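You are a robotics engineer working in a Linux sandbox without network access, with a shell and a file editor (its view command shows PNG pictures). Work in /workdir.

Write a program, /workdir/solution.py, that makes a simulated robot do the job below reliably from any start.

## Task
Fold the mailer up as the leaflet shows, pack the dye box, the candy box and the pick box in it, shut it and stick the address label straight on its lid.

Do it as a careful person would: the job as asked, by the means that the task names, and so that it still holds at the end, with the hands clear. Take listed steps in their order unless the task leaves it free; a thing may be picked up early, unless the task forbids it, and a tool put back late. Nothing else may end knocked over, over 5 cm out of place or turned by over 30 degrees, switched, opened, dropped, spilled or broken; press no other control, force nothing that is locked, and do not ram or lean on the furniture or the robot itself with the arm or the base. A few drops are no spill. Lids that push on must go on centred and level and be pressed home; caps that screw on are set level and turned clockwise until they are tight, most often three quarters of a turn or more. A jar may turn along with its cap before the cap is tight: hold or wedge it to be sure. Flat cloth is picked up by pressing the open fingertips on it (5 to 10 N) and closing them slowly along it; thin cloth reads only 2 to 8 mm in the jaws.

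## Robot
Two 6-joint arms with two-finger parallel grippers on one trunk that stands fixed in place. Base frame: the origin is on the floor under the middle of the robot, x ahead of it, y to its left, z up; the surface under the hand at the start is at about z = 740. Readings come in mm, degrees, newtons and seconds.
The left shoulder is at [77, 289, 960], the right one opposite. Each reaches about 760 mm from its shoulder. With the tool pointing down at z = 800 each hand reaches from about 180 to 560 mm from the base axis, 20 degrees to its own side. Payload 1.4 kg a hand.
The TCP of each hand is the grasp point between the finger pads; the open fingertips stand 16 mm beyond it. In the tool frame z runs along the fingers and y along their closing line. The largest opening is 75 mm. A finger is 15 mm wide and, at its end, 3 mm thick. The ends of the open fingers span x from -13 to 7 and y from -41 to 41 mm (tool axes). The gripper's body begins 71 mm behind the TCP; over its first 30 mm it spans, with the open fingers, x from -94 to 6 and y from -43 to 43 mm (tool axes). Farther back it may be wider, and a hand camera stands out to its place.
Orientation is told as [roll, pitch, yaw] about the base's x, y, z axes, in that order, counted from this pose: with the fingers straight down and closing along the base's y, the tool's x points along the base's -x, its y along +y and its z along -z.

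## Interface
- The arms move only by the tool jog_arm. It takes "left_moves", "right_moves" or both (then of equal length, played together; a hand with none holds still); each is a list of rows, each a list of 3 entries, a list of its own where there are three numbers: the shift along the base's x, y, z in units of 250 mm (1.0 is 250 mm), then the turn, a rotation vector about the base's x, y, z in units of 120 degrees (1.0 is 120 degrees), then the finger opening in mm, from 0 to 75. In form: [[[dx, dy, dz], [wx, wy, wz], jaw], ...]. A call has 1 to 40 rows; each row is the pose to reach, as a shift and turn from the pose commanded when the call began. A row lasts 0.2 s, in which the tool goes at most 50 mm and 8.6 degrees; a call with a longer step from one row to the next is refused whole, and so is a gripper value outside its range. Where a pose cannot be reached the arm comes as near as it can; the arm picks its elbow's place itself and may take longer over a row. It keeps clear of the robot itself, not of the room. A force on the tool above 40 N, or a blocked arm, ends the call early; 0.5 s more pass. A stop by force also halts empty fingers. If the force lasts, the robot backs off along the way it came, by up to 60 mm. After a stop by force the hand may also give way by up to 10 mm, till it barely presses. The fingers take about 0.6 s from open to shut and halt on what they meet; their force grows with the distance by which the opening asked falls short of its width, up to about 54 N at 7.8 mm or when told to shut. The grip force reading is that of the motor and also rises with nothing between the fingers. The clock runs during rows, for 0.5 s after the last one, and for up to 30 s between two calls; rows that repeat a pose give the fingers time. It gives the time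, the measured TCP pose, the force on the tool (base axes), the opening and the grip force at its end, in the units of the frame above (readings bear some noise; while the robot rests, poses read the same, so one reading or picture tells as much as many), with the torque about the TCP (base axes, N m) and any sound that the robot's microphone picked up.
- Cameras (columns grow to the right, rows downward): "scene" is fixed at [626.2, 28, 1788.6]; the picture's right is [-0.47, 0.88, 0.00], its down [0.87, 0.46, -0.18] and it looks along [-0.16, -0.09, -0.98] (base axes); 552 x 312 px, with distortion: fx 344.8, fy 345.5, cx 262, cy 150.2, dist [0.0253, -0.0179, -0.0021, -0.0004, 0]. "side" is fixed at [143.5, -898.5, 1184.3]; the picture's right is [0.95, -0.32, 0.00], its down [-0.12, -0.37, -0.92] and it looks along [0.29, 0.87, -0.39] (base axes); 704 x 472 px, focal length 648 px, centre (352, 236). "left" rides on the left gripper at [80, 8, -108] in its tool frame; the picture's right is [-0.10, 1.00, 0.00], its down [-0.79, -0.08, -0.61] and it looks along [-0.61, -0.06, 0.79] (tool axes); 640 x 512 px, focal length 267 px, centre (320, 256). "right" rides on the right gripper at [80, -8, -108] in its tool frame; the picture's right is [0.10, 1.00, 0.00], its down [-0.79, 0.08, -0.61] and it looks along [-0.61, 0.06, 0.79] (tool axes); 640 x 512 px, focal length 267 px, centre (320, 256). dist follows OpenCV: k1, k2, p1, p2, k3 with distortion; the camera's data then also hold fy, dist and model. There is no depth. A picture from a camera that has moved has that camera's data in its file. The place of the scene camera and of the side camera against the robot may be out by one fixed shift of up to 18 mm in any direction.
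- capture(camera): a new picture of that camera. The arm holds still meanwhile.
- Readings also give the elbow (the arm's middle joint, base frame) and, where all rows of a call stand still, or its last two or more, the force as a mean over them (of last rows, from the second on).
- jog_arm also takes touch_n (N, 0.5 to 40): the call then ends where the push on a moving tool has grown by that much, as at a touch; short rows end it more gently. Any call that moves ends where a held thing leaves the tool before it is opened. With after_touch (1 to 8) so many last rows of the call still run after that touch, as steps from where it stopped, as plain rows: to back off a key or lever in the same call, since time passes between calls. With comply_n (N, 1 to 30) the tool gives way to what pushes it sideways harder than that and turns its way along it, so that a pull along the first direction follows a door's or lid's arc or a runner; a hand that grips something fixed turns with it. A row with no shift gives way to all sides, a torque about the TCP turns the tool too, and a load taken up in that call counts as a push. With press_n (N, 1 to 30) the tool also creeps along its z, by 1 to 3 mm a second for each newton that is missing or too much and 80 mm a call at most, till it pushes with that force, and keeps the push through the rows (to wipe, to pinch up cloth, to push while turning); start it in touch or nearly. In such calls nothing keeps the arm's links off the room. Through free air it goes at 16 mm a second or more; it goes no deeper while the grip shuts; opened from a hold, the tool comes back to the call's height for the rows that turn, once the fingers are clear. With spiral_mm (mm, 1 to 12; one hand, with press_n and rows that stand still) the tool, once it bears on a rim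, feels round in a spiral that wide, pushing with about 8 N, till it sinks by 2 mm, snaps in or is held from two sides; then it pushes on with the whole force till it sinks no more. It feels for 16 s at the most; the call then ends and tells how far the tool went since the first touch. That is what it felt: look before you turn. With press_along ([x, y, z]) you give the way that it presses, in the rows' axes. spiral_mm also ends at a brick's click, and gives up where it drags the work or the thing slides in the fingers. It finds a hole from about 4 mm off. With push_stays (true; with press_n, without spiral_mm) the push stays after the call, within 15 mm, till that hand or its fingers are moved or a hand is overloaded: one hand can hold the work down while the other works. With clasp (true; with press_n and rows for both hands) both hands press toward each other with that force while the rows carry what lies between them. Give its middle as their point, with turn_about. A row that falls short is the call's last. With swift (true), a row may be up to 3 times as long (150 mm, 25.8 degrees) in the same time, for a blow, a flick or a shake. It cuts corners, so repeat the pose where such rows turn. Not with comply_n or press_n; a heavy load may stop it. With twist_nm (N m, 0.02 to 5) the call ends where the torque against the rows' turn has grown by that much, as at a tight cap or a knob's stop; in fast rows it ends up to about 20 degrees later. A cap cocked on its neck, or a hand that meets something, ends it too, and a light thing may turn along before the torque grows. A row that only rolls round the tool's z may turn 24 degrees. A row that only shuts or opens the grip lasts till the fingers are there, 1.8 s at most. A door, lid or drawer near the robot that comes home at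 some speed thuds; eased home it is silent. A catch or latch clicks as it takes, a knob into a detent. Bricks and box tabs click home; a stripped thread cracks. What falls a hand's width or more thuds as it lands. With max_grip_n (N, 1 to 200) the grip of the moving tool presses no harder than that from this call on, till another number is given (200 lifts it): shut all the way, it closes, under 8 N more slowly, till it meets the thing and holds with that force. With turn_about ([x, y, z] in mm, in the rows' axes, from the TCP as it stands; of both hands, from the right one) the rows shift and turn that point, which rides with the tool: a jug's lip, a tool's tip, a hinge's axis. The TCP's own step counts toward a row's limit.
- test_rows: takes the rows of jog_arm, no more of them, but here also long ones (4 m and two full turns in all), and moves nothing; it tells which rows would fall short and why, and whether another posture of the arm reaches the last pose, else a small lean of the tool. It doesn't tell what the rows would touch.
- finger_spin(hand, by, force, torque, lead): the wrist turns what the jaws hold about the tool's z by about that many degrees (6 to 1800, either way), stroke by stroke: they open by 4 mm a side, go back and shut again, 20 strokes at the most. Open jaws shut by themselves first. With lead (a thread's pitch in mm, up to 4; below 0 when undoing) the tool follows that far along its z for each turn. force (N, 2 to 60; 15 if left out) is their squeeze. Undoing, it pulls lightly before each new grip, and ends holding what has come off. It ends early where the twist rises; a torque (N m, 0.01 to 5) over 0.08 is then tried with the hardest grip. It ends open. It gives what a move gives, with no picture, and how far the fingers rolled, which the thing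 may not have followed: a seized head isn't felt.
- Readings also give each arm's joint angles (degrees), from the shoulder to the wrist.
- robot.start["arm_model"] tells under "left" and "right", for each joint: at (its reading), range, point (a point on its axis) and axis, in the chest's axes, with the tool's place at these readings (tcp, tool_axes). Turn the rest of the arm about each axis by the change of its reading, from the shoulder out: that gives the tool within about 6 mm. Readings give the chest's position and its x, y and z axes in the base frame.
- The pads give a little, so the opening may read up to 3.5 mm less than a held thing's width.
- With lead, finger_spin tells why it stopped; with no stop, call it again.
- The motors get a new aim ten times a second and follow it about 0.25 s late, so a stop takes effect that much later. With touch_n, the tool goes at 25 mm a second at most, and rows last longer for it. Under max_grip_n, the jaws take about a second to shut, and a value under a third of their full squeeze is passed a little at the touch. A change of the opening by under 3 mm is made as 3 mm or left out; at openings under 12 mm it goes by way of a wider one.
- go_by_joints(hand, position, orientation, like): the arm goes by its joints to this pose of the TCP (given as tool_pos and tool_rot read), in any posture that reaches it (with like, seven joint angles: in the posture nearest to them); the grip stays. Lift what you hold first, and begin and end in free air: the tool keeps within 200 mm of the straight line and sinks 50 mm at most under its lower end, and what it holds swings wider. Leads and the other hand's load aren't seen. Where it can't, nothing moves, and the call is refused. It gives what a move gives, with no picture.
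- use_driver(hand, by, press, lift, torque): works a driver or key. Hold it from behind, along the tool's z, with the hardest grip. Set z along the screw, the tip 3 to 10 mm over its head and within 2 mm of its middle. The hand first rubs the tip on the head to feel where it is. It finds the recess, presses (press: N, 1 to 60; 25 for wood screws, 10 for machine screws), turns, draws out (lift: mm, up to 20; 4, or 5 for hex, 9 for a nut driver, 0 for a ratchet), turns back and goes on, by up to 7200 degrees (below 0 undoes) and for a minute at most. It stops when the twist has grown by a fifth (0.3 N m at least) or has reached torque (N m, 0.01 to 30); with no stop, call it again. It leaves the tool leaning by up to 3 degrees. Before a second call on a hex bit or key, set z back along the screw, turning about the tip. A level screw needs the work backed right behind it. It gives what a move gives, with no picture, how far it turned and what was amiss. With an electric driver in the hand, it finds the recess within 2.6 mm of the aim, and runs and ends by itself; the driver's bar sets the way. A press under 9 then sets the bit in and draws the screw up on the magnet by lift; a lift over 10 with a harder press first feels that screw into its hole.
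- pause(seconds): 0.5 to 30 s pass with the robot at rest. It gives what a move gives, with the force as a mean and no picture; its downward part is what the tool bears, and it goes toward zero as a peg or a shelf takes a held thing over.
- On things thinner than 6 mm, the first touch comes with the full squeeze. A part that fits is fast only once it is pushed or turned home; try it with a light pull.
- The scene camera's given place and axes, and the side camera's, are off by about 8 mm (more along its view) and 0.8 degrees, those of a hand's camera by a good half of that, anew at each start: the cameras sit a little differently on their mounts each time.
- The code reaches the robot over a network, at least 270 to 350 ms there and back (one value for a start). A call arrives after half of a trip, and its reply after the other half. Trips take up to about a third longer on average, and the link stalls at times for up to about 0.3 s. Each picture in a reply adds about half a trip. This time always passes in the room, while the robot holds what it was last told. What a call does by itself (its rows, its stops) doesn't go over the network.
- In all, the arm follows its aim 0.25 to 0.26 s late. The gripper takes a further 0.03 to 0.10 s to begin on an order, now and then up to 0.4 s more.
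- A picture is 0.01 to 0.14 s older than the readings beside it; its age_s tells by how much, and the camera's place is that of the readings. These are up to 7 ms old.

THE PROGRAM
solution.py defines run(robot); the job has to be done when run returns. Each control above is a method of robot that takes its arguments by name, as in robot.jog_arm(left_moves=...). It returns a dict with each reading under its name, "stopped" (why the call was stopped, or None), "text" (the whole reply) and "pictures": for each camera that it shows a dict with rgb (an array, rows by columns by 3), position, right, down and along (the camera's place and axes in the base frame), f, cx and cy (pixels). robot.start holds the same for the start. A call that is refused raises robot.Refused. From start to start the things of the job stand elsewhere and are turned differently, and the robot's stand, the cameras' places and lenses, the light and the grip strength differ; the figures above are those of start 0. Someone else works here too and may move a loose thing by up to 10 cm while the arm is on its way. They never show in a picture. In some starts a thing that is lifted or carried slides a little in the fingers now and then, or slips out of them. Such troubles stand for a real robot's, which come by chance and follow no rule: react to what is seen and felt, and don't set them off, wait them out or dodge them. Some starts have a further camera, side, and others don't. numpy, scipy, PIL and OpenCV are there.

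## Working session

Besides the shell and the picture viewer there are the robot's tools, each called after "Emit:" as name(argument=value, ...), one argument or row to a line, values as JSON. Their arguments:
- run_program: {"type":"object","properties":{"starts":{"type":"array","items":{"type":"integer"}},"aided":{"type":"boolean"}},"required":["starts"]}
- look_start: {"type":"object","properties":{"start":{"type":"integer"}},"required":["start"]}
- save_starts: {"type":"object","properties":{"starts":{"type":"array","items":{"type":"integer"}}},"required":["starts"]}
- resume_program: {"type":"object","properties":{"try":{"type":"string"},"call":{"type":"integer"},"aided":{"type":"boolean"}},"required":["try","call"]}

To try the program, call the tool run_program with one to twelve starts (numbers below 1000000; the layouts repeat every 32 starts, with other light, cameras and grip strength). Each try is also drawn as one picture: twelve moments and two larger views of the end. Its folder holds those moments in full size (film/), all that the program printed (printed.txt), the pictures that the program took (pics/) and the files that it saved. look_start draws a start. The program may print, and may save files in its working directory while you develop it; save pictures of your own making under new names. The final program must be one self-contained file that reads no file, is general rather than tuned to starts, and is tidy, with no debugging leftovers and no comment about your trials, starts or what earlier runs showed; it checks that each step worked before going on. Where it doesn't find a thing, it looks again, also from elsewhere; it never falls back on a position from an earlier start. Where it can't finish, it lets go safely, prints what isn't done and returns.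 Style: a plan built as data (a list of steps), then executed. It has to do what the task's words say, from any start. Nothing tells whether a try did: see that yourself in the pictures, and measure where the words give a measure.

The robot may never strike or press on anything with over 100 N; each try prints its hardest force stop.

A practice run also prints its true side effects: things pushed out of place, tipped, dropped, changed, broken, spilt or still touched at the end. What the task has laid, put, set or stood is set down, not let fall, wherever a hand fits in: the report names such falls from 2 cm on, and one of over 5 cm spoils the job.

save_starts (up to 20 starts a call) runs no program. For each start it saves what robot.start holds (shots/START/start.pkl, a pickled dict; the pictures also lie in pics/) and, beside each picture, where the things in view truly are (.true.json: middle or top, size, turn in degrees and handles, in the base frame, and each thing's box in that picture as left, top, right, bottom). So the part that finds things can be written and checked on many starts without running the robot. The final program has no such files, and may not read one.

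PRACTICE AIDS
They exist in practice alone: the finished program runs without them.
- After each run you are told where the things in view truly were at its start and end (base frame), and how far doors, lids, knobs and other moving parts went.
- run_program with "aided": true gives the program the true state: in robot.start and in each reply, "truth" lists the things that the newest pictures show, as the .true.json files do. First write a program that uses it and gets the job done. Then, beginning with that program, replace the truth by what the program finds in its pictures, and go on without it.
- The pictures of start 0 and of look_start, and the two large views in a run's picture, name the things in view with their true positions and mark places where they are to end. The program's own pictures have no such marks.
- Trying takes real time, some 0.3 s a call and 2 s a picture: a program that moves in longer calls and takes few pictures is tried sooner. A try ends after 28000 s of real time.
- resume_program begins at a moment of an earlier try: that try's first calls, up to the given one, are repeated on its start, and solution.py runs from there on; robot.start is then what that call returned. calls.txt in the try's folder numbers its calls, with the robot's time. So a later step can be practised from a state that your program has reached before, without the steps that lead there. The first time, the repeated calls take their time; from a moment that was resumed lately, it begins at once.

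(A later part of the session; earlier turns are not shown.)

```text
FAILED 23 n 671 RuntimeError('step') []
end M 413,-93,-101 d-9,-1,-0 ROW=90 RWT=80 RFE=90 RIW=99 RBE=90 LOW=90 LWT=83 LIW=96 LBE=90 LFE=90 BW=89 FW=89 LLW=89 L=91 RLW=89 TF=89 real 1663

start 15: the program ran to its end; ended at 1632 s after 803 calls; force stops 0; side effects: pk box left back ear is still touched; pk box left front ear is still touched; picture: runs/135_start15/film.png
truly, at the start (base frame, mm): mailer middle [478.0, -156.0, 741.0], turned -108.0 degrees; dye box middle [541.0, 154.0, 748.0], turned -116.0 degrees; mailer inside top [481.0, -157.0, 743.0], turned -108.0 degrees; candy box middle [685.0, 100.0, 748.0], turned 16.0 degrees; pick box middle [513.0, -445.0, 748.0], turned 111.0 degrees; address label middle [698.0, -420.0, 815.0], turned -94.0 degrees; fresh egg middle [418.0, 430.0, 772.0], turned -90.0 degrees; fresh egg middle [418.0, 368.0, 772.0], turned -90.0 degrees; fresh egg middle [418.0, 306.0, 772.0], turned -90.0 degrees; rack handle middle [407.0, 505.0, 762.0], turned -90.0 degrees; pulp tray middle [454.0, 368.0, 749.0], turned -90.0 degrees; fresh egg middle [490.0, 430.0, 772.0], turned -90.0 degrees; fresh egg middle [490.0, 368.0, 772.0], turned -90.0 degrees; fresh egg middle [490.0, 306.0, 772.0], turned -90.0 degrees; mailer right front ear middle [351.0, -249.0, 741.0], turned to -0.0 degrees (shut 90.0, open 0.0); mailer front wall middle [388.0, -128.0, 741.0], turned to 0.0 degrees (shut 90.0, open 0.0)
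truly, at the end (base frame, mm): mailer middle [463.0, -65.0, 744.0], turned -88.0 degrees; dye box middle [635.0, 190.0, 748.0], turned -180.0 degrees; mailer inside top [467.0, -65.0, 745.0], turned -88.0 degrees; candy box middle [560.0, 234.0, 748.0], turned 58.0 degrees; pick box middle [513.0, -445.0, 748.0], turned 111.0 degrees; address label middle [698.0, -420.0, 815.0], turned -94.0 degrees; mailer left back ear middle [491.0, 38.0, 775.0], turned to 86.8 degrees (shut 90.0, open 0.0); mailer left outer wall middle [458.0, 73.0, 742.0], turned to 1.4 degrees (shut 90.0, open 0.0); mailer left front ear middle [427.0, 36.0, 775.0], turned to 85.6 degrees (shut 90.0, open 0.0); mailer left wall top middle [457.0, 111.0, 742.0], turned to 0.3 degrees (shut 90.0, open 0.0); mailer left inner wall middle [456.0, 147.0, 753.0], turned to 18.1 degrees (shut 90.0, open 0.0); mailer back wall middle [521.0, -63.0, 779.0], turned to 91.1 degrees (shut 90.0, open 0.0); mailer left lid wing middle [529.0, 58.0, 867.0], turned to -0.4 degrees (shut 90.0, open 0.0); mailer front wall middle [405.0, -67.0, 778.0], turned to 91.3 degrees (shut 90.0, open 0.0); mailer lid middle [532.0, -61.0, 870.0], turned to -13.2 degrees (shut 90.0, open 0.0); mailer right back ear middle [498.0, -165.0, 779.0], turned to 87.7 degrees (shut 90.0, open 0.0)
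truly, parts that move: mailer right front ear turns from 90 (shut) to 0 (open) degrees: -0 at the start, -45.8 to 157.9 on the way, 88.2 at the end; mailer front wall turns from 90 (shut) to 0 (open) degrees: 0 at the start, -0.1 to 152.7 on the way, 91.3 at the end; mailer right inner wall turns from 90 (shut) to 0 (open) degrees: 0 at the start, 0 to 133.4 on the way, 77.4 at the end; mailer right wall top turns from 90 (shut) to 0 (open) degrees: 0 at the start, -3.1 to 71.3 on the way, 39 at the end; mailer right outer wall turns from 90 (shut) to 0 (open) degrees: -0 at the start, -0.2 to 90.5 on the way, 51.6 at the end; mailer right back ear turns from 90 (shut) to 0 (open) degrees: 0 at the start, 0 to 158.4 on the way, 87.7 at the end; mailer left front ear turns from 90 (shut) to 0 (open) degrees: -0 at the start, -45.8 to 157.1 on the way, 85.6 at the end; mailer left outer wall turns from 90 (shut) to 0 (open) degrees: -0 at the start, -2.3 to 2.8 on the way, 1.4 at the end
0 survey n43 t73 M 484,-150,-107 d6,6,1 
   drag_box p23 ('candy box', Frame(x=np.float64(640.0), y=np.float64(92.91873997521384), yaw=np.int64(198)))
1 lay_out n144 t275 M 431,-51,-101 d8,6,1 RBE=68
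2 fold_back_ear n164 t312 M 432,-49,-101 d9,8,1 RBE=87
3 crease_inner_wall n177 t337 M 426,-49,-101 d5,7,0 RIW=16
4 fold_back_ear n254 t492 M 436,-53,-100 d7,5,1 LBE=89
5 crease_inner_wall n268 t518 M 434,-52,-101 d6,6,0 LIW=19
6 crease_front_wall n290 t569 M 450,-49,-102 d8,7,-0 FW=27
   look 53 n 300 share 0.75 FW 22/27
   look 54 n 313 share 0.77 FW 31/37
7 fold_front_wall n349 t718 M 440,-56,-92 d8,7,1 RFE=-25 FW=83
8 fold_front_ear n367 t768 M 437,-57,-92 d6,6,1 RFE=88 FW=86 LFE=-24
9 fold_front_ear n385 t814 M 436,-57,-92 d7,6,0 LFE=88
10 raise_back_wall n392 t829 M 434,-58,-92 d5,5,-0 
11 raise_back_wall n403 t851 M 423,-51,-93 d6,7,0 BW=19
   look 64 n 405 share 0.68 BW 48/56
12 raise_back_wall n414 t873 M 423,-53,-93 d5,5,0 RBE=90 BW=56
13 set_back_wall_upright n416 t876 M 426,-47,-92 d4,8,1 BW=92 L=-4
While rolling the right wall: its tabs do not click
While rolling the right wall: its tabs do not click
   look 69 n 520 share 0.68 ROW 57/nan RWT 41/nan RIW 70/76
While rolling the right wall: its tabs do not click
   look 70 n 554 share 0.71 ROW 57/nan RWT 42/nan RIW 67/78
While rolling the right wall: its tabs do not click
Could not roll the right wall: the right wall does not click home
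   n 601 ['fold_right_wall:1844', 'roll_wall:1824']
   look 72 n 610 share 0.63 ROW 56/nan RWT 40/nan RIW 70/78
While rolling the right wall: its tabs do not click
   look 73 n 655 share 0.48 ROW 63/nan RWT 38/nan RIW 71/78
   look 74 n 657 share 0.54 ROW 59/nan RWT 42/nan RIW 73/nan
While rolling the right wall: its tabs do not click
   look 75 n 701 share 0.53 ROW 61/nan RWT 38/nan RIW 70/77
   look 76 n 703 share 0.55 ROW 61/nan RWT 43/nan RIW 71/nan
While rolling the right wall: its tabs do not click
   look 77 n 748 share 0.56 ROW 62/nan RWT 39/nan RIW 71/78
While rolling the right wall: its tabs do not click
Could not roll the right wall: the right wall does not click home
   n 795 ['fold_right_wall:1844', 'roll_wall:1824']
FAILED 14 n 801 RuntimeError('step') []
end M 473,-64,-86 d10,1,2 RFE=88 FW=91 ROW=52 RWT=39 RIW=77 RBE=88 LFE=86 LIW=18 LBE=87 BW=91 L=-13 real 2215

start 19: the program ran to its end; ended at 1640 s after 750 calls; force stops 0; side effects: none; picture: runs/135_start19/film.png
truly, at the start (base frame, mm): mailer middle [275.0, -99.0, 741.0], turned -71.0 degrees; dye box middle [326.0, 264.0, 748.0], turned 16.0 degrees; mailer inside top [279.0, -98.0, 743.0], turned -71.0 degrees; candy box middle [488.0, 242.0, 748.0], turned -106.0 degrees; pick box middle [222.0, -395.0, 748.0], turned -68.0 degrees; address label middle [420.0, -352.0, 815.0], turned -98.0 degrees; mailer left outer wall middle [230.0, 31.0, 741.0], turned to -0.0 degrees (shut 90.0, open 0.0); mailer right outer wall middle [321.0, -230.0, 741.0], turned to -0.0 degrees (shut 90.0, open 0.0); mailer left back ear middle [322.0, 50.0, 741.0], turned to 0.0 degrees (shut 90.0, open 0.0); mailer left wall top middle [218.0, 68.0, 741.0], turned to 0.0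 degrees (shut 90.0, open 0.0); mailer right back ear middle [404.0, -189.0, 741.0], turned to 0.0 degrees (shut 90.0, open 0.0); mailer right wall top middle [333.0, -267.0, 741.0], turned to 0.0 degrees (shut 90.0, open 0.0); mailer left inner wall middle [205.0, 103.0, 741.0], turned to 0.0 degrees (shut 90.0, open 0.0); mailer right inner wall middle [345.0, -302.0, 741.0], turned to 0.0 degrees (shut 90.0, open 0.0); mailer right front ear middle [229.0, -249.0, 741.0], turned to -0.0 degrees (shut 90.0, open 0.0); mailer back wall middle [364.0, -69.0, 741.0], turned to -0.0 degrees (shut 90.0, open 0.0)
truly, at the end (base frame, mm): mailer middle [550.0, -3.0, 741.0], turned -98.0 degrees; dye box middle [552.0, -2.0, 782.0], turned -6.0 degrees; mailer inside top [554.0, -4.0, 743.0], turned -98.0 degrees; candy box middle [553.0, -2.0, 767.0], turned 173.0 degrees; pick box middle [551.0, -7.0, 751.0], turned -8.0 degrees; address label middle [420.0, -352.0, 815.0], turned -98.0 degrees; fresh egg middle [290.0, 356.0, 772.0], turned -90.0 degrees; fresh egg middle [290.0, 418.0, 772.0], turned -90.0 degrees; fresh egg middle [218.0, 356.0, 772.0], turned -90.0 degrees; label feeder middle [455.0, -357.0, 777.0], turned -98.0 degrees; fresh egg middle [218.0, 418.0, 772.0], turned -90.0 degrees; pulp tray middle [254.0, 418.0, 749.0], turned -90.0 degrees; fresh egg middle [290.0, 480.0, 772.0], turned -90.0 degrees; cooker lid middle [440.0, 441.0, 778.0], turned -90.0 degrees; fresh egg middle [218.0, 480.0, 772.0], turned -90.0 degrees; water beaker middle [332.0, 538.0, 773.0], turned -90.0 degrees
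truly, parts that move: mailer left outer wall turns from 90 (shut) to 0 (open) degrees: -0 at the start, -0.3 to 90 on the way, 89.7 at the end; mailer right outer wall turns from 90 (shut) to 0 (open) degrees: -0 at the start, -1.3 to 90.3 on the way, 89.7 at the end; mailer left back ear turns from 90 (shut) to 0 (open) degrees: 0 at the start, 0 to 158.8 on the way, 89.5 at the end; mailer left wall top turns from 90 (shut) to 0 (open) degrees: 0 at the start, -1.2 to 97.9 on the way, 82 at the end; mailer right back ear turns from 90 (shut) to 0 (open) degrees: 0 at the start, 0 to 160.8 on the way, 89.5 at the end; mailer right wall top turns from 90 (shut) to 0 (open) degrees: 0 at the start, -1.3 to 96.7 on the way, 81.7 at the end; mailer left inner wall turns from 90 (shut) to 0 (open) degrees: 0 at the start, 0 to 107.8 on the way, 97.3 at the end; mailer right inner wall turns from 90 (shut) to 0 (open) degrees: 0 at the start, 0 to 110 on the way, 97.7 at the end
0 survey n51 t84 M 282,-98,-71 d7,1,0 
1 lay_out n149 t291 M 350,10,-81 d7,2,-0 RBE=66
2 fold_back_ear n166 t323 M 351,9,-81 d8,1,-0 RBE=88
3 crease_inner_wall n180 t351 M 347,8,-80 d6,0,-0 RIW=19
   look 50 n 235 share 0.92 LBE 93/87
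   look 51 n 239 share 0.93 LBE 93/87
4 fold_back_ear n239 t470 M 343,9,-82 d6,0,1 LBE=87
5 crease_inner_wall n252 t495 M 341,10,-83 d5,2,0 LIW=17
6 crease_front_wall n273 t542 M 353,12,-84 d6,1,0 
7 fold_front_wall n316 t660 M 365,82,-86 d6,3,0 RFE=-24 FW=84
8 fold_front_ear n333 t706 M 365,80,-86 d6,1,-0 RFE=88 LFE=-20
9 fold_front_ear n350 t752 M 366,83,-86 d7,4,-0 LFE=87
10 raise_back_wall n357 t767 M 363,82,-86 d4,3,-0 
11 raise_back_wall n368 t788 M 365,80,-86 d5,-1,0 BW=27
12 raise_back_wall n379 t809 M 364,83,-87 d4,3,-1 RBE=90 BW=52
13 set_back_wall_upright n381 t812 M 378,81,-84 d6,1,1 BW=87
14 fold_right_wall n396 t847 M 380,82,-84 d4,2,1 
15 fold_left_wall n427 t916 M 384,-30,-90 d-9,42,-4 ROW=90 RWT=81 RIW=99 RLW=11
   sits_well p75 ('pick box', (np.True_, np.float64(0.0)))
16 pack_box n449 t959 M 387,-32,-90 d4,1,0 LWT=82
   sits_well p81 ('candy box', (np.False_, np.float64(-15.0)))
   sits_well p89 ('candy box', (np.True_, np.float64(-8.0)))
   look 89 n 498 share 0.51 
17 pack_box n507 t1093 M 388,-32,-90 d5,1,-0 LOW=90 LIW=98
   sits_well p95 ('dye box', (np.True_, np.float64(-2.0)))
18 pack_box n529 t1139 M 387,-32,-90 d4,1,-0 
19 fold_wing n550 t1190 M 389,-30,-89 d6,2,0 
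20 fold_wing n572 t1243 M 396,-33,-91 d5,1,-1 RLW=88
21 fold_flap n601 t1314 M 395,-34,-89 d4,-1,-0 LLW=88
   look 109 n 606 share 0.75 L -2/nan TF 89/82
   look 111 n 624 share 0.54 L 47/47
   look 113 n 638 share 0.52 L 51/50
   look 116 n 654 share 0.52 L 53/52
Could not shut the lid: the lid does not stay shut
   n 667 ['shut_lid:2324']
   look 120 n 679 share 0.53 L 54/53
Could not shut the lid: the lid does not stay shut
   n 738 ['shut_lid:2324']
FAILED 22 n 748 RuntimeError('step') []
end M 531,-4,-95 d-19,-1,3 ROW=90 RBE=90 RWT=82 RIW=98 RFE=90 BW=89 RLW=89 LBE=90 LOW=90 LLW=89 LWT=82 L=67 LIW=97 FW=91 LFE=90 TF=65 real 2084

start 20: the program ran to its end; ended at 1440 s after 658 calls; force stops 0; side effects: none; picture: runs/135_start20/film.png
truly, at the start (base frame, mm): mailer middle [370.0, -91.0, 741.0], turned -109.0 degrees; dye box middle [326.0, 147.0, 748.0], turned -26.0 degrees; mailer inside top [374.0, -93.0, 743.0], turned -109.0 degrees; candy box middle [590.0, 70.0, 748.0], turned -169.0 degrees; pick box middle [384.0, -417.0, 748.0], turned -176.0 degrees; address label middle [651.0, -428.0, 815.0], turned -86.0 degrees; mailer left front ear middle [324.0, 58.0, 741.0], turned to -0.0 degrees (shut 90.0, open 0.0); mailer front wall middle [282.0, -61.0, 741.0], turned to 0.0 degrees (shut 90.0, open 0.0); mailer left outer wall middle [415.0, 40.0, 741.0], turned to -0.0 degrees (shut 90.0, open 0.0); mailer left wall top middle [428.0, 76.0, 741.0], turned to 0.0 degrees (shut 90.0, open 0.0); mailer right front ear middle [241.0, -181.0, 741.0], turned to -0.0 degrees (shut 90.0, open 0.0); mailer right outer wall middle [325.0, -222.0, 741.0], turned to -0.0 degrees (shut 90.0, open 0.0); mailer left inner wall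 middle [440.0, 112.0, 741.0], turned to 0.0 degrees (shut 90.0, open 0.0); mailer right wall top middle [313.0, -258.0, 741.0], turned to 0.0 degrees (shut 90.0, open 0.0); mailer right inner wall middle [300.0, -294.0, 741.0], turned to 0.0 degrees (shut 90.0, open 0.0); mailer right back ear middle [417.0, -241.0, 741.0], turned to 0.0 degrees (shut 90.0, open 0.0)
truly, at the end (base frame, mm): mailer middle [430.0, -89.0, 741.0], turned -97.0 degrees; address label middle [651.0, -428.0, 815.0], turned -86.0 degrees; fresh egg middle [318.0, 368.0, 772.0], turned -90.0 degrees; fresh egg middle [318.0, 306.0, 772.0], turned -90.0 degrees; fresh egg middle [390.0, 368.0, 772.0], turned -90.0 degrees; fresh egg middle [390.0, 306.0, 772.0], turned -90.0 degrees; fresh egg middle [318.0, 430.0, 772.0], turned -90.0 degrees; pulp tray middle [354.0, 368.0, 749.0], turned -90.0 degrees; fresh egg middle [390.0, 430.0, 772.0], turned -90.0 degrees; mailer right wall top middle [417.0, -188.0, 812.0], turned to 80.4 degrees (shut 90.0, open 0.0); mailer right outer wall middle [417.0, -191.0, 777.0], turned to 89.7 degrees (shut 90.0, open 0.0); mailer right lid wing middle [419.0, -180.0, 783.0], turned to 89.8 degrees (shut 90.0, open 0.0); mailer right inner wall middle [418.0, -184.0, 778.0], turned to 99.0 degrees (shut 90.0, open 0.0); rack handle middle [307.0, 505.0, 762.0], turned -90.0 degrees; water beaker middle [432.0, 488.0, 773.0], turned -90.0 degrees; cooker lid middle [537.0, 378.0, 778.0], turned -88.0 degrees
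truly, parts that move: mailer left front ear turns from 90 (shut) to 0 (open) degrees: -0 at the start, -44 to 157.1 on the way, 89.5 at the end; mailer front wall turns from 90 (shut) to 0 (open) degrees: 0 at the start, 0 to 152.2 on the way, 89.2 at the end; mailer left outer wall turns from 90 (shut) to 0 (open) degrees: -0 at the start, -0.5 to 90.3 on the way, 89.6 at the end; mailer left wall top turns from 90 (shut) to 0 (open) degrees: 0 at the start, -1 to 97.9 on the way, 83.7 at the end; mailer right front ear turns from 90 (shut) to 0 (open) degrees: -0 at the start, -44 to 157.2 on the way, 89.5 at the end; mailer right outer wall turns from 90 (shut) to 0 (open) degrees: -0 at the start, -0.1 to 90.3 on the way, 89.7 at the end; mailer left inner wall turns from 90 (shut) to 0 (open) degrees: 0 at the start, 0 to 111.3 on the way, 95.6 at the end; mailer right wall top turns from 90 (shut) to 0 (open) degrees: 0 at the start, -0.8 to 96.6 on the way, 80.4 at the end
0 survey n47 t82 M 367,-91,-109 d-3,0,-0 
1 lay_out n151 t304 M 390,-63,-89 d-2,-1,0 LBE=69
2 fold_back_ear n212 t431 M 390,-58,-87 d-1,0,-0 RBE=88
3 crease_inner_wall n226 t458 M 388,-59,-87 d-2,0,-0 RIW=18
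4 fold_back_ear n245 t496 M 389,-59,-87 d-1,0,0 LBE=88
5 crease_inner_wall n259 t523 M 385,-58,-87 d-4,-0,-0 LIW=16
6 crease_front_wall n281 t574 M 397,-56,-88 d-1,0,0 
7 fold_front_wall n326 t696 M 399,-53,-92 d0,1,0 RFE=-23 FW=83
8 fold_front_ear n345 t746 M 399,-54,-92 d-1,1,-1 RFE=88 LFE=-23 FW=86
9 fold_front_ear n362 t792 M 398,-53,-91 d-2,1,-0 LFE=88
10 raise_back_wall n369 t807 M 394,-55,-92 d-6,-1,-1 
11 raise_back_wall n380 t829 M 396,-57,-91 d-5,-1,-0 BW=28
12 raise_back_wall n391 t849 M 403,-54,-92 d-4,1,-1 BW=57
13 set_back_wall_upright n393 t852 M 411,-57,-91 d-5,0,-0 BW=86
14 fold_right_wall n407 t885 M 413,-57,-91 d-4,1,-0 
15 fold_left_wall n441 t956 M 433,-90,-99 d11,34,-10 ROW=90 RWT=80 RIW=100 LFE=75 FW=89
   sits_well p73 ('pick box', (np.True_, np.float64(0.0)))
16 pack_box n463 t999 M 432,-88,-98 d-3,2,-0 LFE=90 LWT=84 LIW=95
   sits_well p82 ('candy box', (np.True_, np.float64(0.0)))
17 pack_box n500 t1077 M 431,-91,-98 d-4,-1,-0 LOW=90
   sits_well p88 ('dye box', (np.True_, np.float64(-2.0)))
18 pack_box n522 t1123 M 431,-91,-98 d-4,-1,-0 
19 fold_wing n543 t1176 M 431,-88,-98 d-3,-1,-1 RLW=90
20 fold_wing n565 t1231 M 428,-91,-98 d-4,0,-1 
21 fold_flap n594 t1304 M 428,-93,-97 d-3,-1,-0 LLW=87
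   look 102 n 599 share 0.77 L -1/nan TF 88/82
22 shut_lid n618 t1364 M 427,-89,-98 d-3,-0,-1 L=91 TF=89
Could not take the label: the label has stayed on the feeder
   n 627 ['take_label:2381']
Could not take the label: the label has stayed on the feeder
   n 646 ['take_label:2381']
FAILED 23 n 656 RuntimeError('step') []
end M 427,-89,-98 d-3,-0,-1 RFE=90 ROW=90 RWT=80 RBE=90 RLW=90 RIW=99 LFE=90 LOW=90 FW=89 LWT=84 LBE=90 BW=90 LIW=96 LLW=89 L=91 TF=89 real 1664

start 27: the program ran to its end; ended at 971 s after 465 calls; force stops 1, the hardest at 45 N; side effects: pk box left front ear is still touched; pk box left back ear is still touched; picture: runs/135_start27/film.png
truly, at the start (base frame, mm): mailer middle [320.0, -134.0, 741.0], turned -99.0 degrees; dye box middle [214.0, 136.0, 748.0], turned 129.0 degrees; mailer inside top [324.0, -134.0, 743.0], turned -99.0 degrees; candy box middle [519.0, 64.0, 748.0], turned -149.0 degrees; pick box middle [203.0, -453.0, 748.0], turned 71.0 degrees; address label middle [449.0, -407.0, 815.0], turned -101.0 degrees; mailer left front ear middle [247.0, 5.0, 741.0], turned to -0.0 degrees (shut 90.0, open 0.0); mailer left outer wall middle [340.0, 3.0, 741.0], turned to -0.0 degrees (shut 90.0, open 0.0); mailer left wall top middle [346.0, 41.0, 741.0], turned to 0.0 degrees (shut 90.0, open 0.0); mailer left inner wall middle [351.0, 79.0, 741.0], turned to 0.0 degrees (shut 90.0, open 0.0); mailer front wall middle [227.0, -120.0, 741.0], turned to 0.0 degrees (shut 90.0, open 0.0); mailer left back ear middle [430.0, -22.0, 741.0], turned to 0.0 degrees (shut 90.0, open 0.0); mailer right outer wall middle [299.0, -271.0, 741.0], turned to -0.0 degrees (shut 90.0, open 0.0); mailer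 right wall top middle [294.0, -308.0, 741.0], turned to 0.0 degrees (shut 90.0, open 0.0); mailer right inner wall middle [288.0, -346.0, 741.0], turned to 0.0 degrees (shut 90.0, open 0.0); mailer right back ear middle [393.0, -272.0, 741.0], turned to 0.0 degrees (shut 90.0, open 0.0)
truly, at the end (base frame, mm): mailer middle [344.0, -39.0, 742.0], turned -94.0 degrees; dye box middle [594.0, 208.0, 748.0], turned 59.0 degrees; mailer inside top [348.0, -40.0, 743.0], turned -94.0 degrees; candy box middle [621.0, 325.0, 748.0], turned -120.0 degrees; pick box middle [247.0, -472.0, 748.0], turned 73.0 degrees; address label middle [449.0, -407.0, 815.0], turned -101.0 degrees; mailer left back ear middle [386.0, 56.0, 777.0], turned to 93.8 degrees (shut 90.0, open 0.0); mailer left front ear middle [316.0, 62.0, 777.0], turned to 92.5 degrees (shut 90.0, open 0.0); mailer left outer wall middle [354.0, 99.0, 742.0], turned to 0.3 degrees (shut 90.0, open 0.0); mailer left wall top middle [356.0, 137.0, 742.0], turned to 0.7 degrees (shut 90.0, open 0.0); mailer back wall middle [406.0, -43.0, 777.0], turned to 85.2 degrees (shut 90.0, open 0.0); mailer left lid wing middle [422.0, 74.0, 868.0], turned to 0.4 degrees (shut 90.0, open 0.0); mailer left inner wall middle [359.0, 173.0, 753.0], turned to 18.1 degrees (shut 90.0, open 0.0); mailer front wall middle [283.0, -35.0, 777.0], turned to 85.3 degrees (shut 90.0, open 0.0); mailer lid middle [414.0, -43.0, 869.0], turned to -0.0 degrees (shut 90.0, open 0.0); mailer right back ear middle [373.0, -142.0, 778.0], turned to 87.7 degrees (shut 90.0, open 0.0)
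truly, parts that move: mailer left front ear turns from 90 (shut) to 0 (open) degrees: -0 at the start, -45.1 to 156.7 on the way, 92.5 at the end; mailer left outer wall turns from 90 (shut) to 0 (open) degrees: -0 at the start, -1 to 2.9 on the way, 0.3 at the end; mailer left wall top turns from 90 (shut) to 0 (open) degrees: 0 at the start, -0.7 to 1.3 on the way, 0.7 at the end; mailer left inner wall turns from 90 (shut) to 0 (open) degrees: 0 at the start, 0 to 45.2 on the way, 18.1 at the end; mailer front wall turns from 90 (shut) to 0 (open) degrees: 0 at the start, 0 to 152.5 on the way, 85.3 at the end; mailer left back ear turns from 90 (shut) to 0 (open) degrees: 0 at the start, 0 to 157.2 on the way, 93.8 at the end; mailer right outer wall turns from 90 (shut) to 0 (open) degrees: -0 at the start, -1.3 to 6.3 on the way, -0.4 at the end; mailer right wall top turns from 90 (shut) to 0 (open) degrees: 0 at the start, -0.5 to 7.2 on the way, 0.3 at the end
0 survey n45 t77 M 320,-130,-98 d-0,4,1 
   drag_box p20 ('pick box', Frame(x=np.float64(248.5), y=np.float64(-465.3064019404359), yaw=np.int64(254)))
1 lay_out n138 t280 M 333,-71,-94 d0,2,0 RBE=69
2 fold_back_ear n157 t316 M 334,-71,-94 d1,2,0 RBE=88
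3 crease_inner_wall n170 t341 M 330,-69,-93 d-1,3,0 RIW=17
4 fold_back_ear n233 t468 M 332,-71,-94 d0,2,1 LBE=86
5 crease_inner_wall n247 t494 M 330,-68,-95 d-1,4,0 LIW=19
6 crease_front_wall n267 t541 M 334,-69,-94 d-3,5,-0 FW=29
7 fold_front_wall n311 t661 M 338,-40,-89 d-0,4,1 LFE=-24 FW=84
8 fold_front_ear n328 t708 M 339,-41,-89 d0,3,0 RFE=88
9 fold_front_ear n345 t754 M 338,-38,-89 d-1,5,-0 LFE=87
10 raise_back_wall n352 t768 M 335,-40,-89 d-4,3,-0 
11 raise_back_wall n363 t789 M 338,-41,-89 d-1,2,1 LBE=90 BW=28
12 raise_back_wall n374 t810 M 341,-39,-90 d-1,4,-1 BW=57
13 set_back_wall_upright n376 t812 M 345,-38,-90 d-3,4,0 BW=86
While rolling the right wall: the right hand was stopped: stopped in row 4 (right hand): the force on the tool passed its limit at 45 N (the readings are from after the stop); the commanded pose is now the measured one
   look 66 n 389 share 0.42 ROW 3/nan RWT 3/nan RIW 68/18
   look 67 n 391 share 0.38 ROW 7/nan RWT 1/nan RIW 70/18
   look 67 n 391 share 0.42 ROW 6/nan RWT -2/nan RIW 66/18
   look 67 n 391 share 0.38 ROW 6/nan RWT 0/nan RIW 71/18
   look 67 n 391 share 0.43 ROW 5/nan RWT -2/nan RIW 63/18
   look 68 n 393 share 0.41 ROW 7/nan RWT -0/nan RIW 70/18
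While rolling the right wall: the wall has not come along
While rolling the right wall: the right hand does not get to where it is sent
While rolling the right wall: the right hand does not get to where it is sent
Could not roll the right wall: the right wall does not click home
   n 419 ['fold_right_wall:1844', 'roll_wall:1824']
While rolling the right wall: the right hand does not get to where it is sent
While rolling the right wall: the right hand does not get to where it is sent
While rolling the right wall: the right hand does not get to where it is sent
While rolling the right wall: the right hand does not get to where it is sent
Could not roll the right wall: the right wall does not click home
   n 457 ['fold_right_wall:1844', 'roll_wall:1824']
FAILED 14 n 463 RuntimeError('step') []
end M 344,-37,-94 d-0,2,0 RIW=18 RBE=88 LFE=92 LBE=94 LIW=18 FW=85 BW=85 RFE=88 real 1180

start 28: the program ran to its end; ended at 1530 s after 726 calls; force stops 0; side effects: none; picture: runs/135_start28/film.png
truly, at the start (base frame, mm): mailer middle [398.0, -48.0, 741.0], turned -91.0 degrees; dye box middle [297.0, 176.0, 748.0], turned -103.0 degrees; mailer inside top [402.0, -48.0, 743.0], turned -91.0 degrees; candy box middle [419.0, 259.0, 748.0], turned -114.0 degrees; pick box middle [312.0, -389.0, 748.0], turned 175.0 degrees; address label middle [557.0, -285.0, 815.0], turned -121.0 degrees; mailer left front ear middle [308.0, 79.0, 741.0], turned to -0.0 degrees (shut 90.0, open 0.0); mailer right front ear middle [303.0, -173.0, 741.0], turned to -0.0 degrees (shut 90.0, open 0.0); mailer right outer wall middle [396.0, -187.0, 741.0], turned to -0.0 degrees (shut 90.0, open 0.0); mailer right wall top middle [395.0, -225.0, 741.0], turned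 to 0.0 degrees (shut 90.0, open 0.0); mailer left wall top middle [401.0, 128.0, 741.0], turned to 0.0 degrees (shut 90.0, open 0.0); mailer left outer wall middle [400.0, 90.0, 741.0], turned to -0.0 degrees (shut 90.0, open 0.0); mailer right inner wall middle [395.0, -263.0, 741.0], turned to 0.0 degrees (shut 90.0, open 0.0); mailer left inner wall middle [402.0, 166.0, 741.0], turned to 0.0 degrees (shut 90.0, open 0.0); mailer right back ear middle [489.0, -176.0, 741.0], turned to 0.0 degrees (shut 90.0, open 0.0); mailer front wall middle [304.0, -47.0, 741.0], turned to 0.0 degrees (shut 90.0, open 0.0)
truly, at the end (base frame, mm): address label middle [433.0, -89.0, 811.0], turned -97.0 degrees; fresh egg middle [318.0, 356.0, 772.0], turned -90.0 degrees; fresh egg middle [390.0, 356.0, 772.0], turned -90.0 degrees; fresh egg middle [318.0, 418.0, 772.0], turned -90.0 degrees; fresh egg middle [390.0, 418.0, 772.0], turned -90.0 degrees; pulp tray middle [354.0, 418.0, 749.0], turned -90.0 degrees; mailer right wall top middle [410.0, -188.0, 812.0], turned to 77.4 degrees (shut 90.0, open 0.0); fresh egg middle [318.0, 480.0, 772.0], turned -90.0 degrees; fresh egg middle [390.0, 480.0, 772.0], turned -90.0 degrees; mailer right outer wall middle [409.0, -191.0, 777.0], turned to 89.7 degrees (shut 90.0, open 0.0); mailer right lid wing middle [412.0, -180.0, 783.0], turned to 89.2 degrees (shut 90.0, open 0.0); mailer right inner wall middle [410.0, -184.0, 779.0], turned to 101.9 degrees (shut 90.0, open 0.0); rack handle middle [307.0, 555.0, 762.0], turned -90.0 degrees; cooker lid middle [537.0, 428.0, 778.0], turned -88.0 degrees; water beaker middle [432.0, 538.0, 773.0], turned -90.0 degrees; mailer lid middle [426.0, -89.0, 809.0], turned to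 91.3 degrees (shut 90.0, open 0.0)
truly, parts that move: mailer left front ear turns from 90 (shut) to 0 (open) degrees: -0 at the start, -45.2 to 157.7 on the way, 89.5 at the end; mailer right front ear turns from 90 (shut) to 0 (open) degrees: -0 at the start, -45.2 to 157.4 on the way, 89.5 at the end; mailer right outer wall turns from 90 (shut) to 0 (open) degrees: -0 at the start, -0.8 to 90.2 on the way, 89.7 at the end; mailer right wall top turns from 90 (shut) to 0 (open) degrees: 0 at the start, -0.6 to 81.1 on the way, 77.4 at the end; mailer left wall top turns from 90 (shut) to 0 (open) degrees: 0 at the start, -1.4 to 98.1 on the way, 81.3 at the end; mailer left outer wall turns from 90 (shut) to 0 (open) degrees: -0 at the start, -2.6 to 90.3 on the way, 89.7 at the end; mailer right inner wall turns from 90 (shut) to 0 (open) degrees: 0 at the start, -0.1 to 116.5 on the way, 101.9 at the end; mailer left inner wall turns from 90 (shut) to 0 (open) degrees: 0 at the start, 0 to 111.6 on the way, 98 at the end
0 survey n47 t78 M 395,-48,-91 d-3,0,0 
1 lay_out n150 t301 M 420,1,-98 d-1,-0,0 LBE=69
   look 43 n 222 share 0.88 RBE 94/88
   look 44 n 226 share 0.89 RBE 94/88
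2 fold_back_ear n226 t449 M 409,3,-95 d-1,-0,-1 RBE=88
3 crease_inner_wall n251 t497 M 404,3,-94 d-3,0,0 RIW=18
4 fold_back_ear n270 t534 M 406,3,-94 d-1,0,0 LBE=88
5 crease_inner_wall n284 t560 M 403,3,-94 d-3,1,0 LIW=18
   look 54 n 286 share 0.83 LBE 93/88
6 crease_front_wall n305 t607 M 413,1,-94 d-3,3,0 FW=28
7 fold_front_wall n363 t755 M 400,3,-92 d-2,1,-0 RFE=-24 FW=84
8 fold_front_ear n381 t802 M 398,1,-92 d-2,-1,-0 RFE=88 LFE=-24
9 fold_front_ear n398 t848 M 397,4,-92 d-3,2,-0 LFE=88
10 raise_back_wall n405 t862 M 394,3,-93 d-6,1,-1 
11 raise_back_wall n416 t884 M 394,5,-93 d-6,2,0 BW=28
12 raise_back_wall n427 t904 M 400,5,-93 d-5,1,-0 BW=58
13 set_back_wall_upright n429 t906 M 416,2,-92 d-3,1,0 BW=88
14 fold_right_wall n460 t968 M 415,2,-91 d-4,1,1 
15 fold_left_wall n495 t1036 M 430,-90,-99 d8,-13,-8 ROW=90 RWT=80 RIW=100 LBE=93
   sits_well p76 ('pick box', (np.True_, np.float64(0.0)))
16 pack_box n517 t1077 M 427,-88,-98 d-3,2,0 LIW=98 LWT=81
   sits_well p82 ('candy box', (np.True_, np.float64(-15.0)))
17 pack_box n540 t1125 M 427,-91,-98 d-3,-1,-0 LOW=90 LBE=90
   sits_well p88 ('dye box', (np.True_, np.float64(-2.0)))
18 pack_box n562 t1171 M 426,-91,-98 d-4,-1,0 
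19 fold_wing n583 t1222 M 428,-87,-97 d-3,1,0 RLW=88
20 fold_wing n605 t1275 M 426,-92,-99 d-4,0,-1 
21 fold_flap n634 t1344 M 424,-94,-98 d-5,-2,-1 LLW=87
   look 102 n 639 share 0.84 L -1/nan TF 88/83
22 shut_lid n658 t1402 M 421,-90,-99 d-4,-1,-0 L=91 TF=89
23 take_label n667 t1423 M 421,-90,-99 d-4,-1,-0 
   find_label_over p108 (([-4.9, 8.8], 37.5), 'true', (([-1.8, -1.3], 8.0), 848.0))
24 stick_label n689 t1469 M 422,-88,-99 d-3,1,0 
   look 109 n 691 share 0.46 
   look 110 n 693 share 0.54 
   find_label_over p111 (([-1.6, 6.3], 6.0), 'true', (([-1.1, 6.9], 2.0), 811.0))
25 press_label n724 t1529 M 424,-88,-100 d-2,1,-1 
end M 424,-88,-100 d-2,1,-1 RFE=90 ROW=90 RWT=77 RIW=102 RBE=90 FW=89 LIW=98 LOW=90 LWT=81 LFE=90 LBE=90 BW=91 LLW=89 L=91 RLW=89 TF=88 real 1826

start 29: the program ran to its end; ended at 1608 s after 750 calls; force stops 0; side effects: none; picture: runs/135_start29/film.png
truly, at the start (base frame, mm): mailer middle [331.0, -44.0, 741.0], turned -89.0 degrees; dye box middle [292.0, 270.0, 748.0], turned -143.0 degrees; mailer inside top [335.0, -44.0, 743.0], turned -89.0 degrees; candy box middle [452.0, 290.0, 748.0], turned 154.0 degrees; pick box middle [266.0, -345.0, 748.0], turned 47.0 degrees; address label middle [457.0, -257.0, 815.0], turned -96.0 degrees; mailer left outer wall middle [327.0, 94.0, 741.0], turned to -0.0 degrees (shut 90.0, open 0.0); mailer right wall top middle [335.0, -221.0, 741.0], turned to 0.0 degrees (shut 90.0, open 0.0); mailer right outer wall middle [334.0, -183.0, 741.0], turned to -0.0 degrees (shut 90.0, open 0.0); mailer left wall top middle [326.0, 133.0, 741.0], turned to 0.0 degrees (shut 90.0, open 0.0); mailer right inner wall middle [336.0, -259.0, 741.0], turned to 0.0 degrees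 (shut 90.0, open 0.0); mailer left inner wall middle [325.0, 170.0, 741.0], turned to 0.0 degrees (shut 90.0, open 0.0); mailer left front ear middle [235.0, 80.0, 741.0], turned to -0.0 degrees (shut 90.0, open 0.0); mailer left back ear middle [420.0, 85.0, 741.0], turned to 0.0 degrees (shut 90.0, open 0.0); mailer right back ear middle [427.0, -168.0, 741.0], turned to 0.0 degrees (shut 90.0, open 0.0); mailer right front ear middle [241.0, -173.0, 741.0], turned to -0.0 degrees (shut 90.0, open 0.0)
truly, at the end (base frame, mm): mailer middle [582.0, -31.0, 741.0], turned -101.0 degrees; dye box middle [583.0, -27.0, 782.0], turned -10.0 degrees; mailer inside top [586.0, -32.0, 743.0], turned -101.0 degrees; candy box middle [583.0, -28.0, 767.0], turned 173.0 degrees; pick box middle [578.0, -34.0, 751.0], turned 169.0 degrees; address label middle [457.0, -257.0, 815.0], turned -96.0 degrees; fresh egg middle [290.0, 406.0, 772.0], turned -90.0 degrees; fresh egg middle [218.0, 406.0, 772.0], turned -90.0 degrees; fresh egg middle [290.0, 468.0, 772.0], turned -90.0 degrees; cooker lid middle [437.0, 478.0, 778.0], turned -88.0 degrees; label feeder middle [492.0, -260.0, 777.0], turned -96.0 degrees; fresh egg middle [218.0, 468.0, 772.0], turned -90.0 degrees; pulp tray middle [254.0, 468.0, 749.0], turned -90.0 degrees; fresh egg middle [290.0, 530.0, 772.0], turned -90.0 degrees; fresh egg middle [218.0, 530.0, 772.0], turned -90.0 degrees; water beaker middle [332.0, 588.0, 773.0], turned -90.0 degrees
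truly, parts that move: mailer left outer wall turns from 90 (shut) to 0 (open) degrees: -0 at the start, -1.1 to 90 on the way, 89.7 at the end; mailer right wall top turns from 90 (shut) to 0 (open) degrees: 0 at the start, -0.9 to 91.8 on the way, 79.9 at the end; mailer right outer wall turns from 90 (shut) to 0 (open) degrees: -0 at the start, -0.7 to 90.3 on the way, 89.7 at the end; mailer left wall top turns from 90 (shut) to 0 (open) degrees: 0 at the start, -1.2 to 97.8 on the way, 81.3 at the end; mailer right inner wall turns from 90 (shut) to 0 (open) degrees: 0 at the start, 0 to 111 on the way, 99.4 at the end; mailer left inner wall turns from 90 (shut) to 0 (open) degrees: 0 at the start, -0.2 to 107.7 on the way, 98.1 at the end; mailer left front ear turns from 90 (shut) to 0 (open) degrees: -0 at the start, -43.3 to 157.3 on the way, 89.5 at the end; mailer left back ear turns from 90 (shut) to 0 (open) degrees: 0 at the start, 0 to 158.3 on the way, 89.5 at the end
0 survey n51 t84 M 327,-41,-88 d-4,3,1 
1 lay_out n152 t294 M 332,-2,-90 d-4,2,0 LBE=68
2 fold_back_ear n212 t415 M 333,2,-89 d-3,4,0 RBE=87
3 crease_inner_wall n225 t440 M 329,0,-88 d-4,1,0 RIW=19
4 fold_back_ear n244 t477 M 328,1,-87 d-5,2,1 LBE=87
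5 crease_inner_wall n257 t502 M 326,2,-88 d-4,3,0 LIW=18
6 crease_front_wall n281 t552 M 338,2,-87 d-4,5,1 FW=28
7 fold_front_wall n326 t676 M 337,42,-91 d-3,5,0 RFE=-23 FW=84
8 fold_front_ear n343 t723 M 337,39,-91 d-3,2,0 RFE=88 LFE=-23
9 fold_front_ear n361 t769 M 335,40,-90 d-4,4,1 LFE=88
10 raise_back_wall n368 t784 M 331,39,-91 d-8,3,0 
11 raise_back_wall n379 t805 M 334,39,-91 d-5,1,0 BW=28 LBE=90
12 raise_back_wall n390 t825 M 334,41,-91 d-6,3,-0 RBE=90 BW=56
13 set_back_wall_upright n392 t828 M 342,38,-91 d-6,1,1 BW=86
14 fold_right_wall n407 t862 M 343,40,-92 d-5,3,0 
15 fold_left_wall n442 t935 M 409,-34,-90 d-28,24,-11 RWT=80 ROW=90 RIW=100 BW=90 LFE=91 RLW=12
   sits_well p76 ('pick box', (np.True_, np.float64(2.0)))
   look 76 n 455 share 0.49 
16 pack_box n464 t979 M 421,-34,-90 d-6,2,-0 LIW=98 LWT=81
   sits_well p83 ('candy box', (np.True_, np.float64(-4.0)))
   look 83 n 480 share 0.45 
17 pack_box n491 t1031 M 421,-34,-90 d-6,2,0 LOW=90
   sits_well p95 ('dye box', (np.True_, np.float64(0.0)))
   look 95 n 522 share 0.51 
18 pack_box n533 t1122 M 421,-34,-90 d-6,2,0 
19 fold_wing n554 t1172 M 422,-29,-89 d-5,3,1 RLW=92
20 fold_wing n576 t1224 M 428,-32,-92 d-6,3,0 
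21 fold_flap n605 t1295 M 429,-34,-91 d-4,1,0 LLW=87
   look 111 n 626 share 0.54 L 50/48
Could not shut the lid: the lid does not stay shut
   n 671 ['shut_lid:2324']
Could not shut the lid: the lid does not stay shut
   n 738 ['shut_lid:2324']
FAILED 22 n 748 RuntimeError('step') []
end M 572,-20,-103 d-10,11,-2 RWT=80 ROW=90 RIW=99 RBE=90 RFE=90 LIW=98 BW=89 LOW=90 LWT=81 LBE=90 LFE=90 FW=91 L=67 LLW=89 RLW=91 TF=63 real 1944
```

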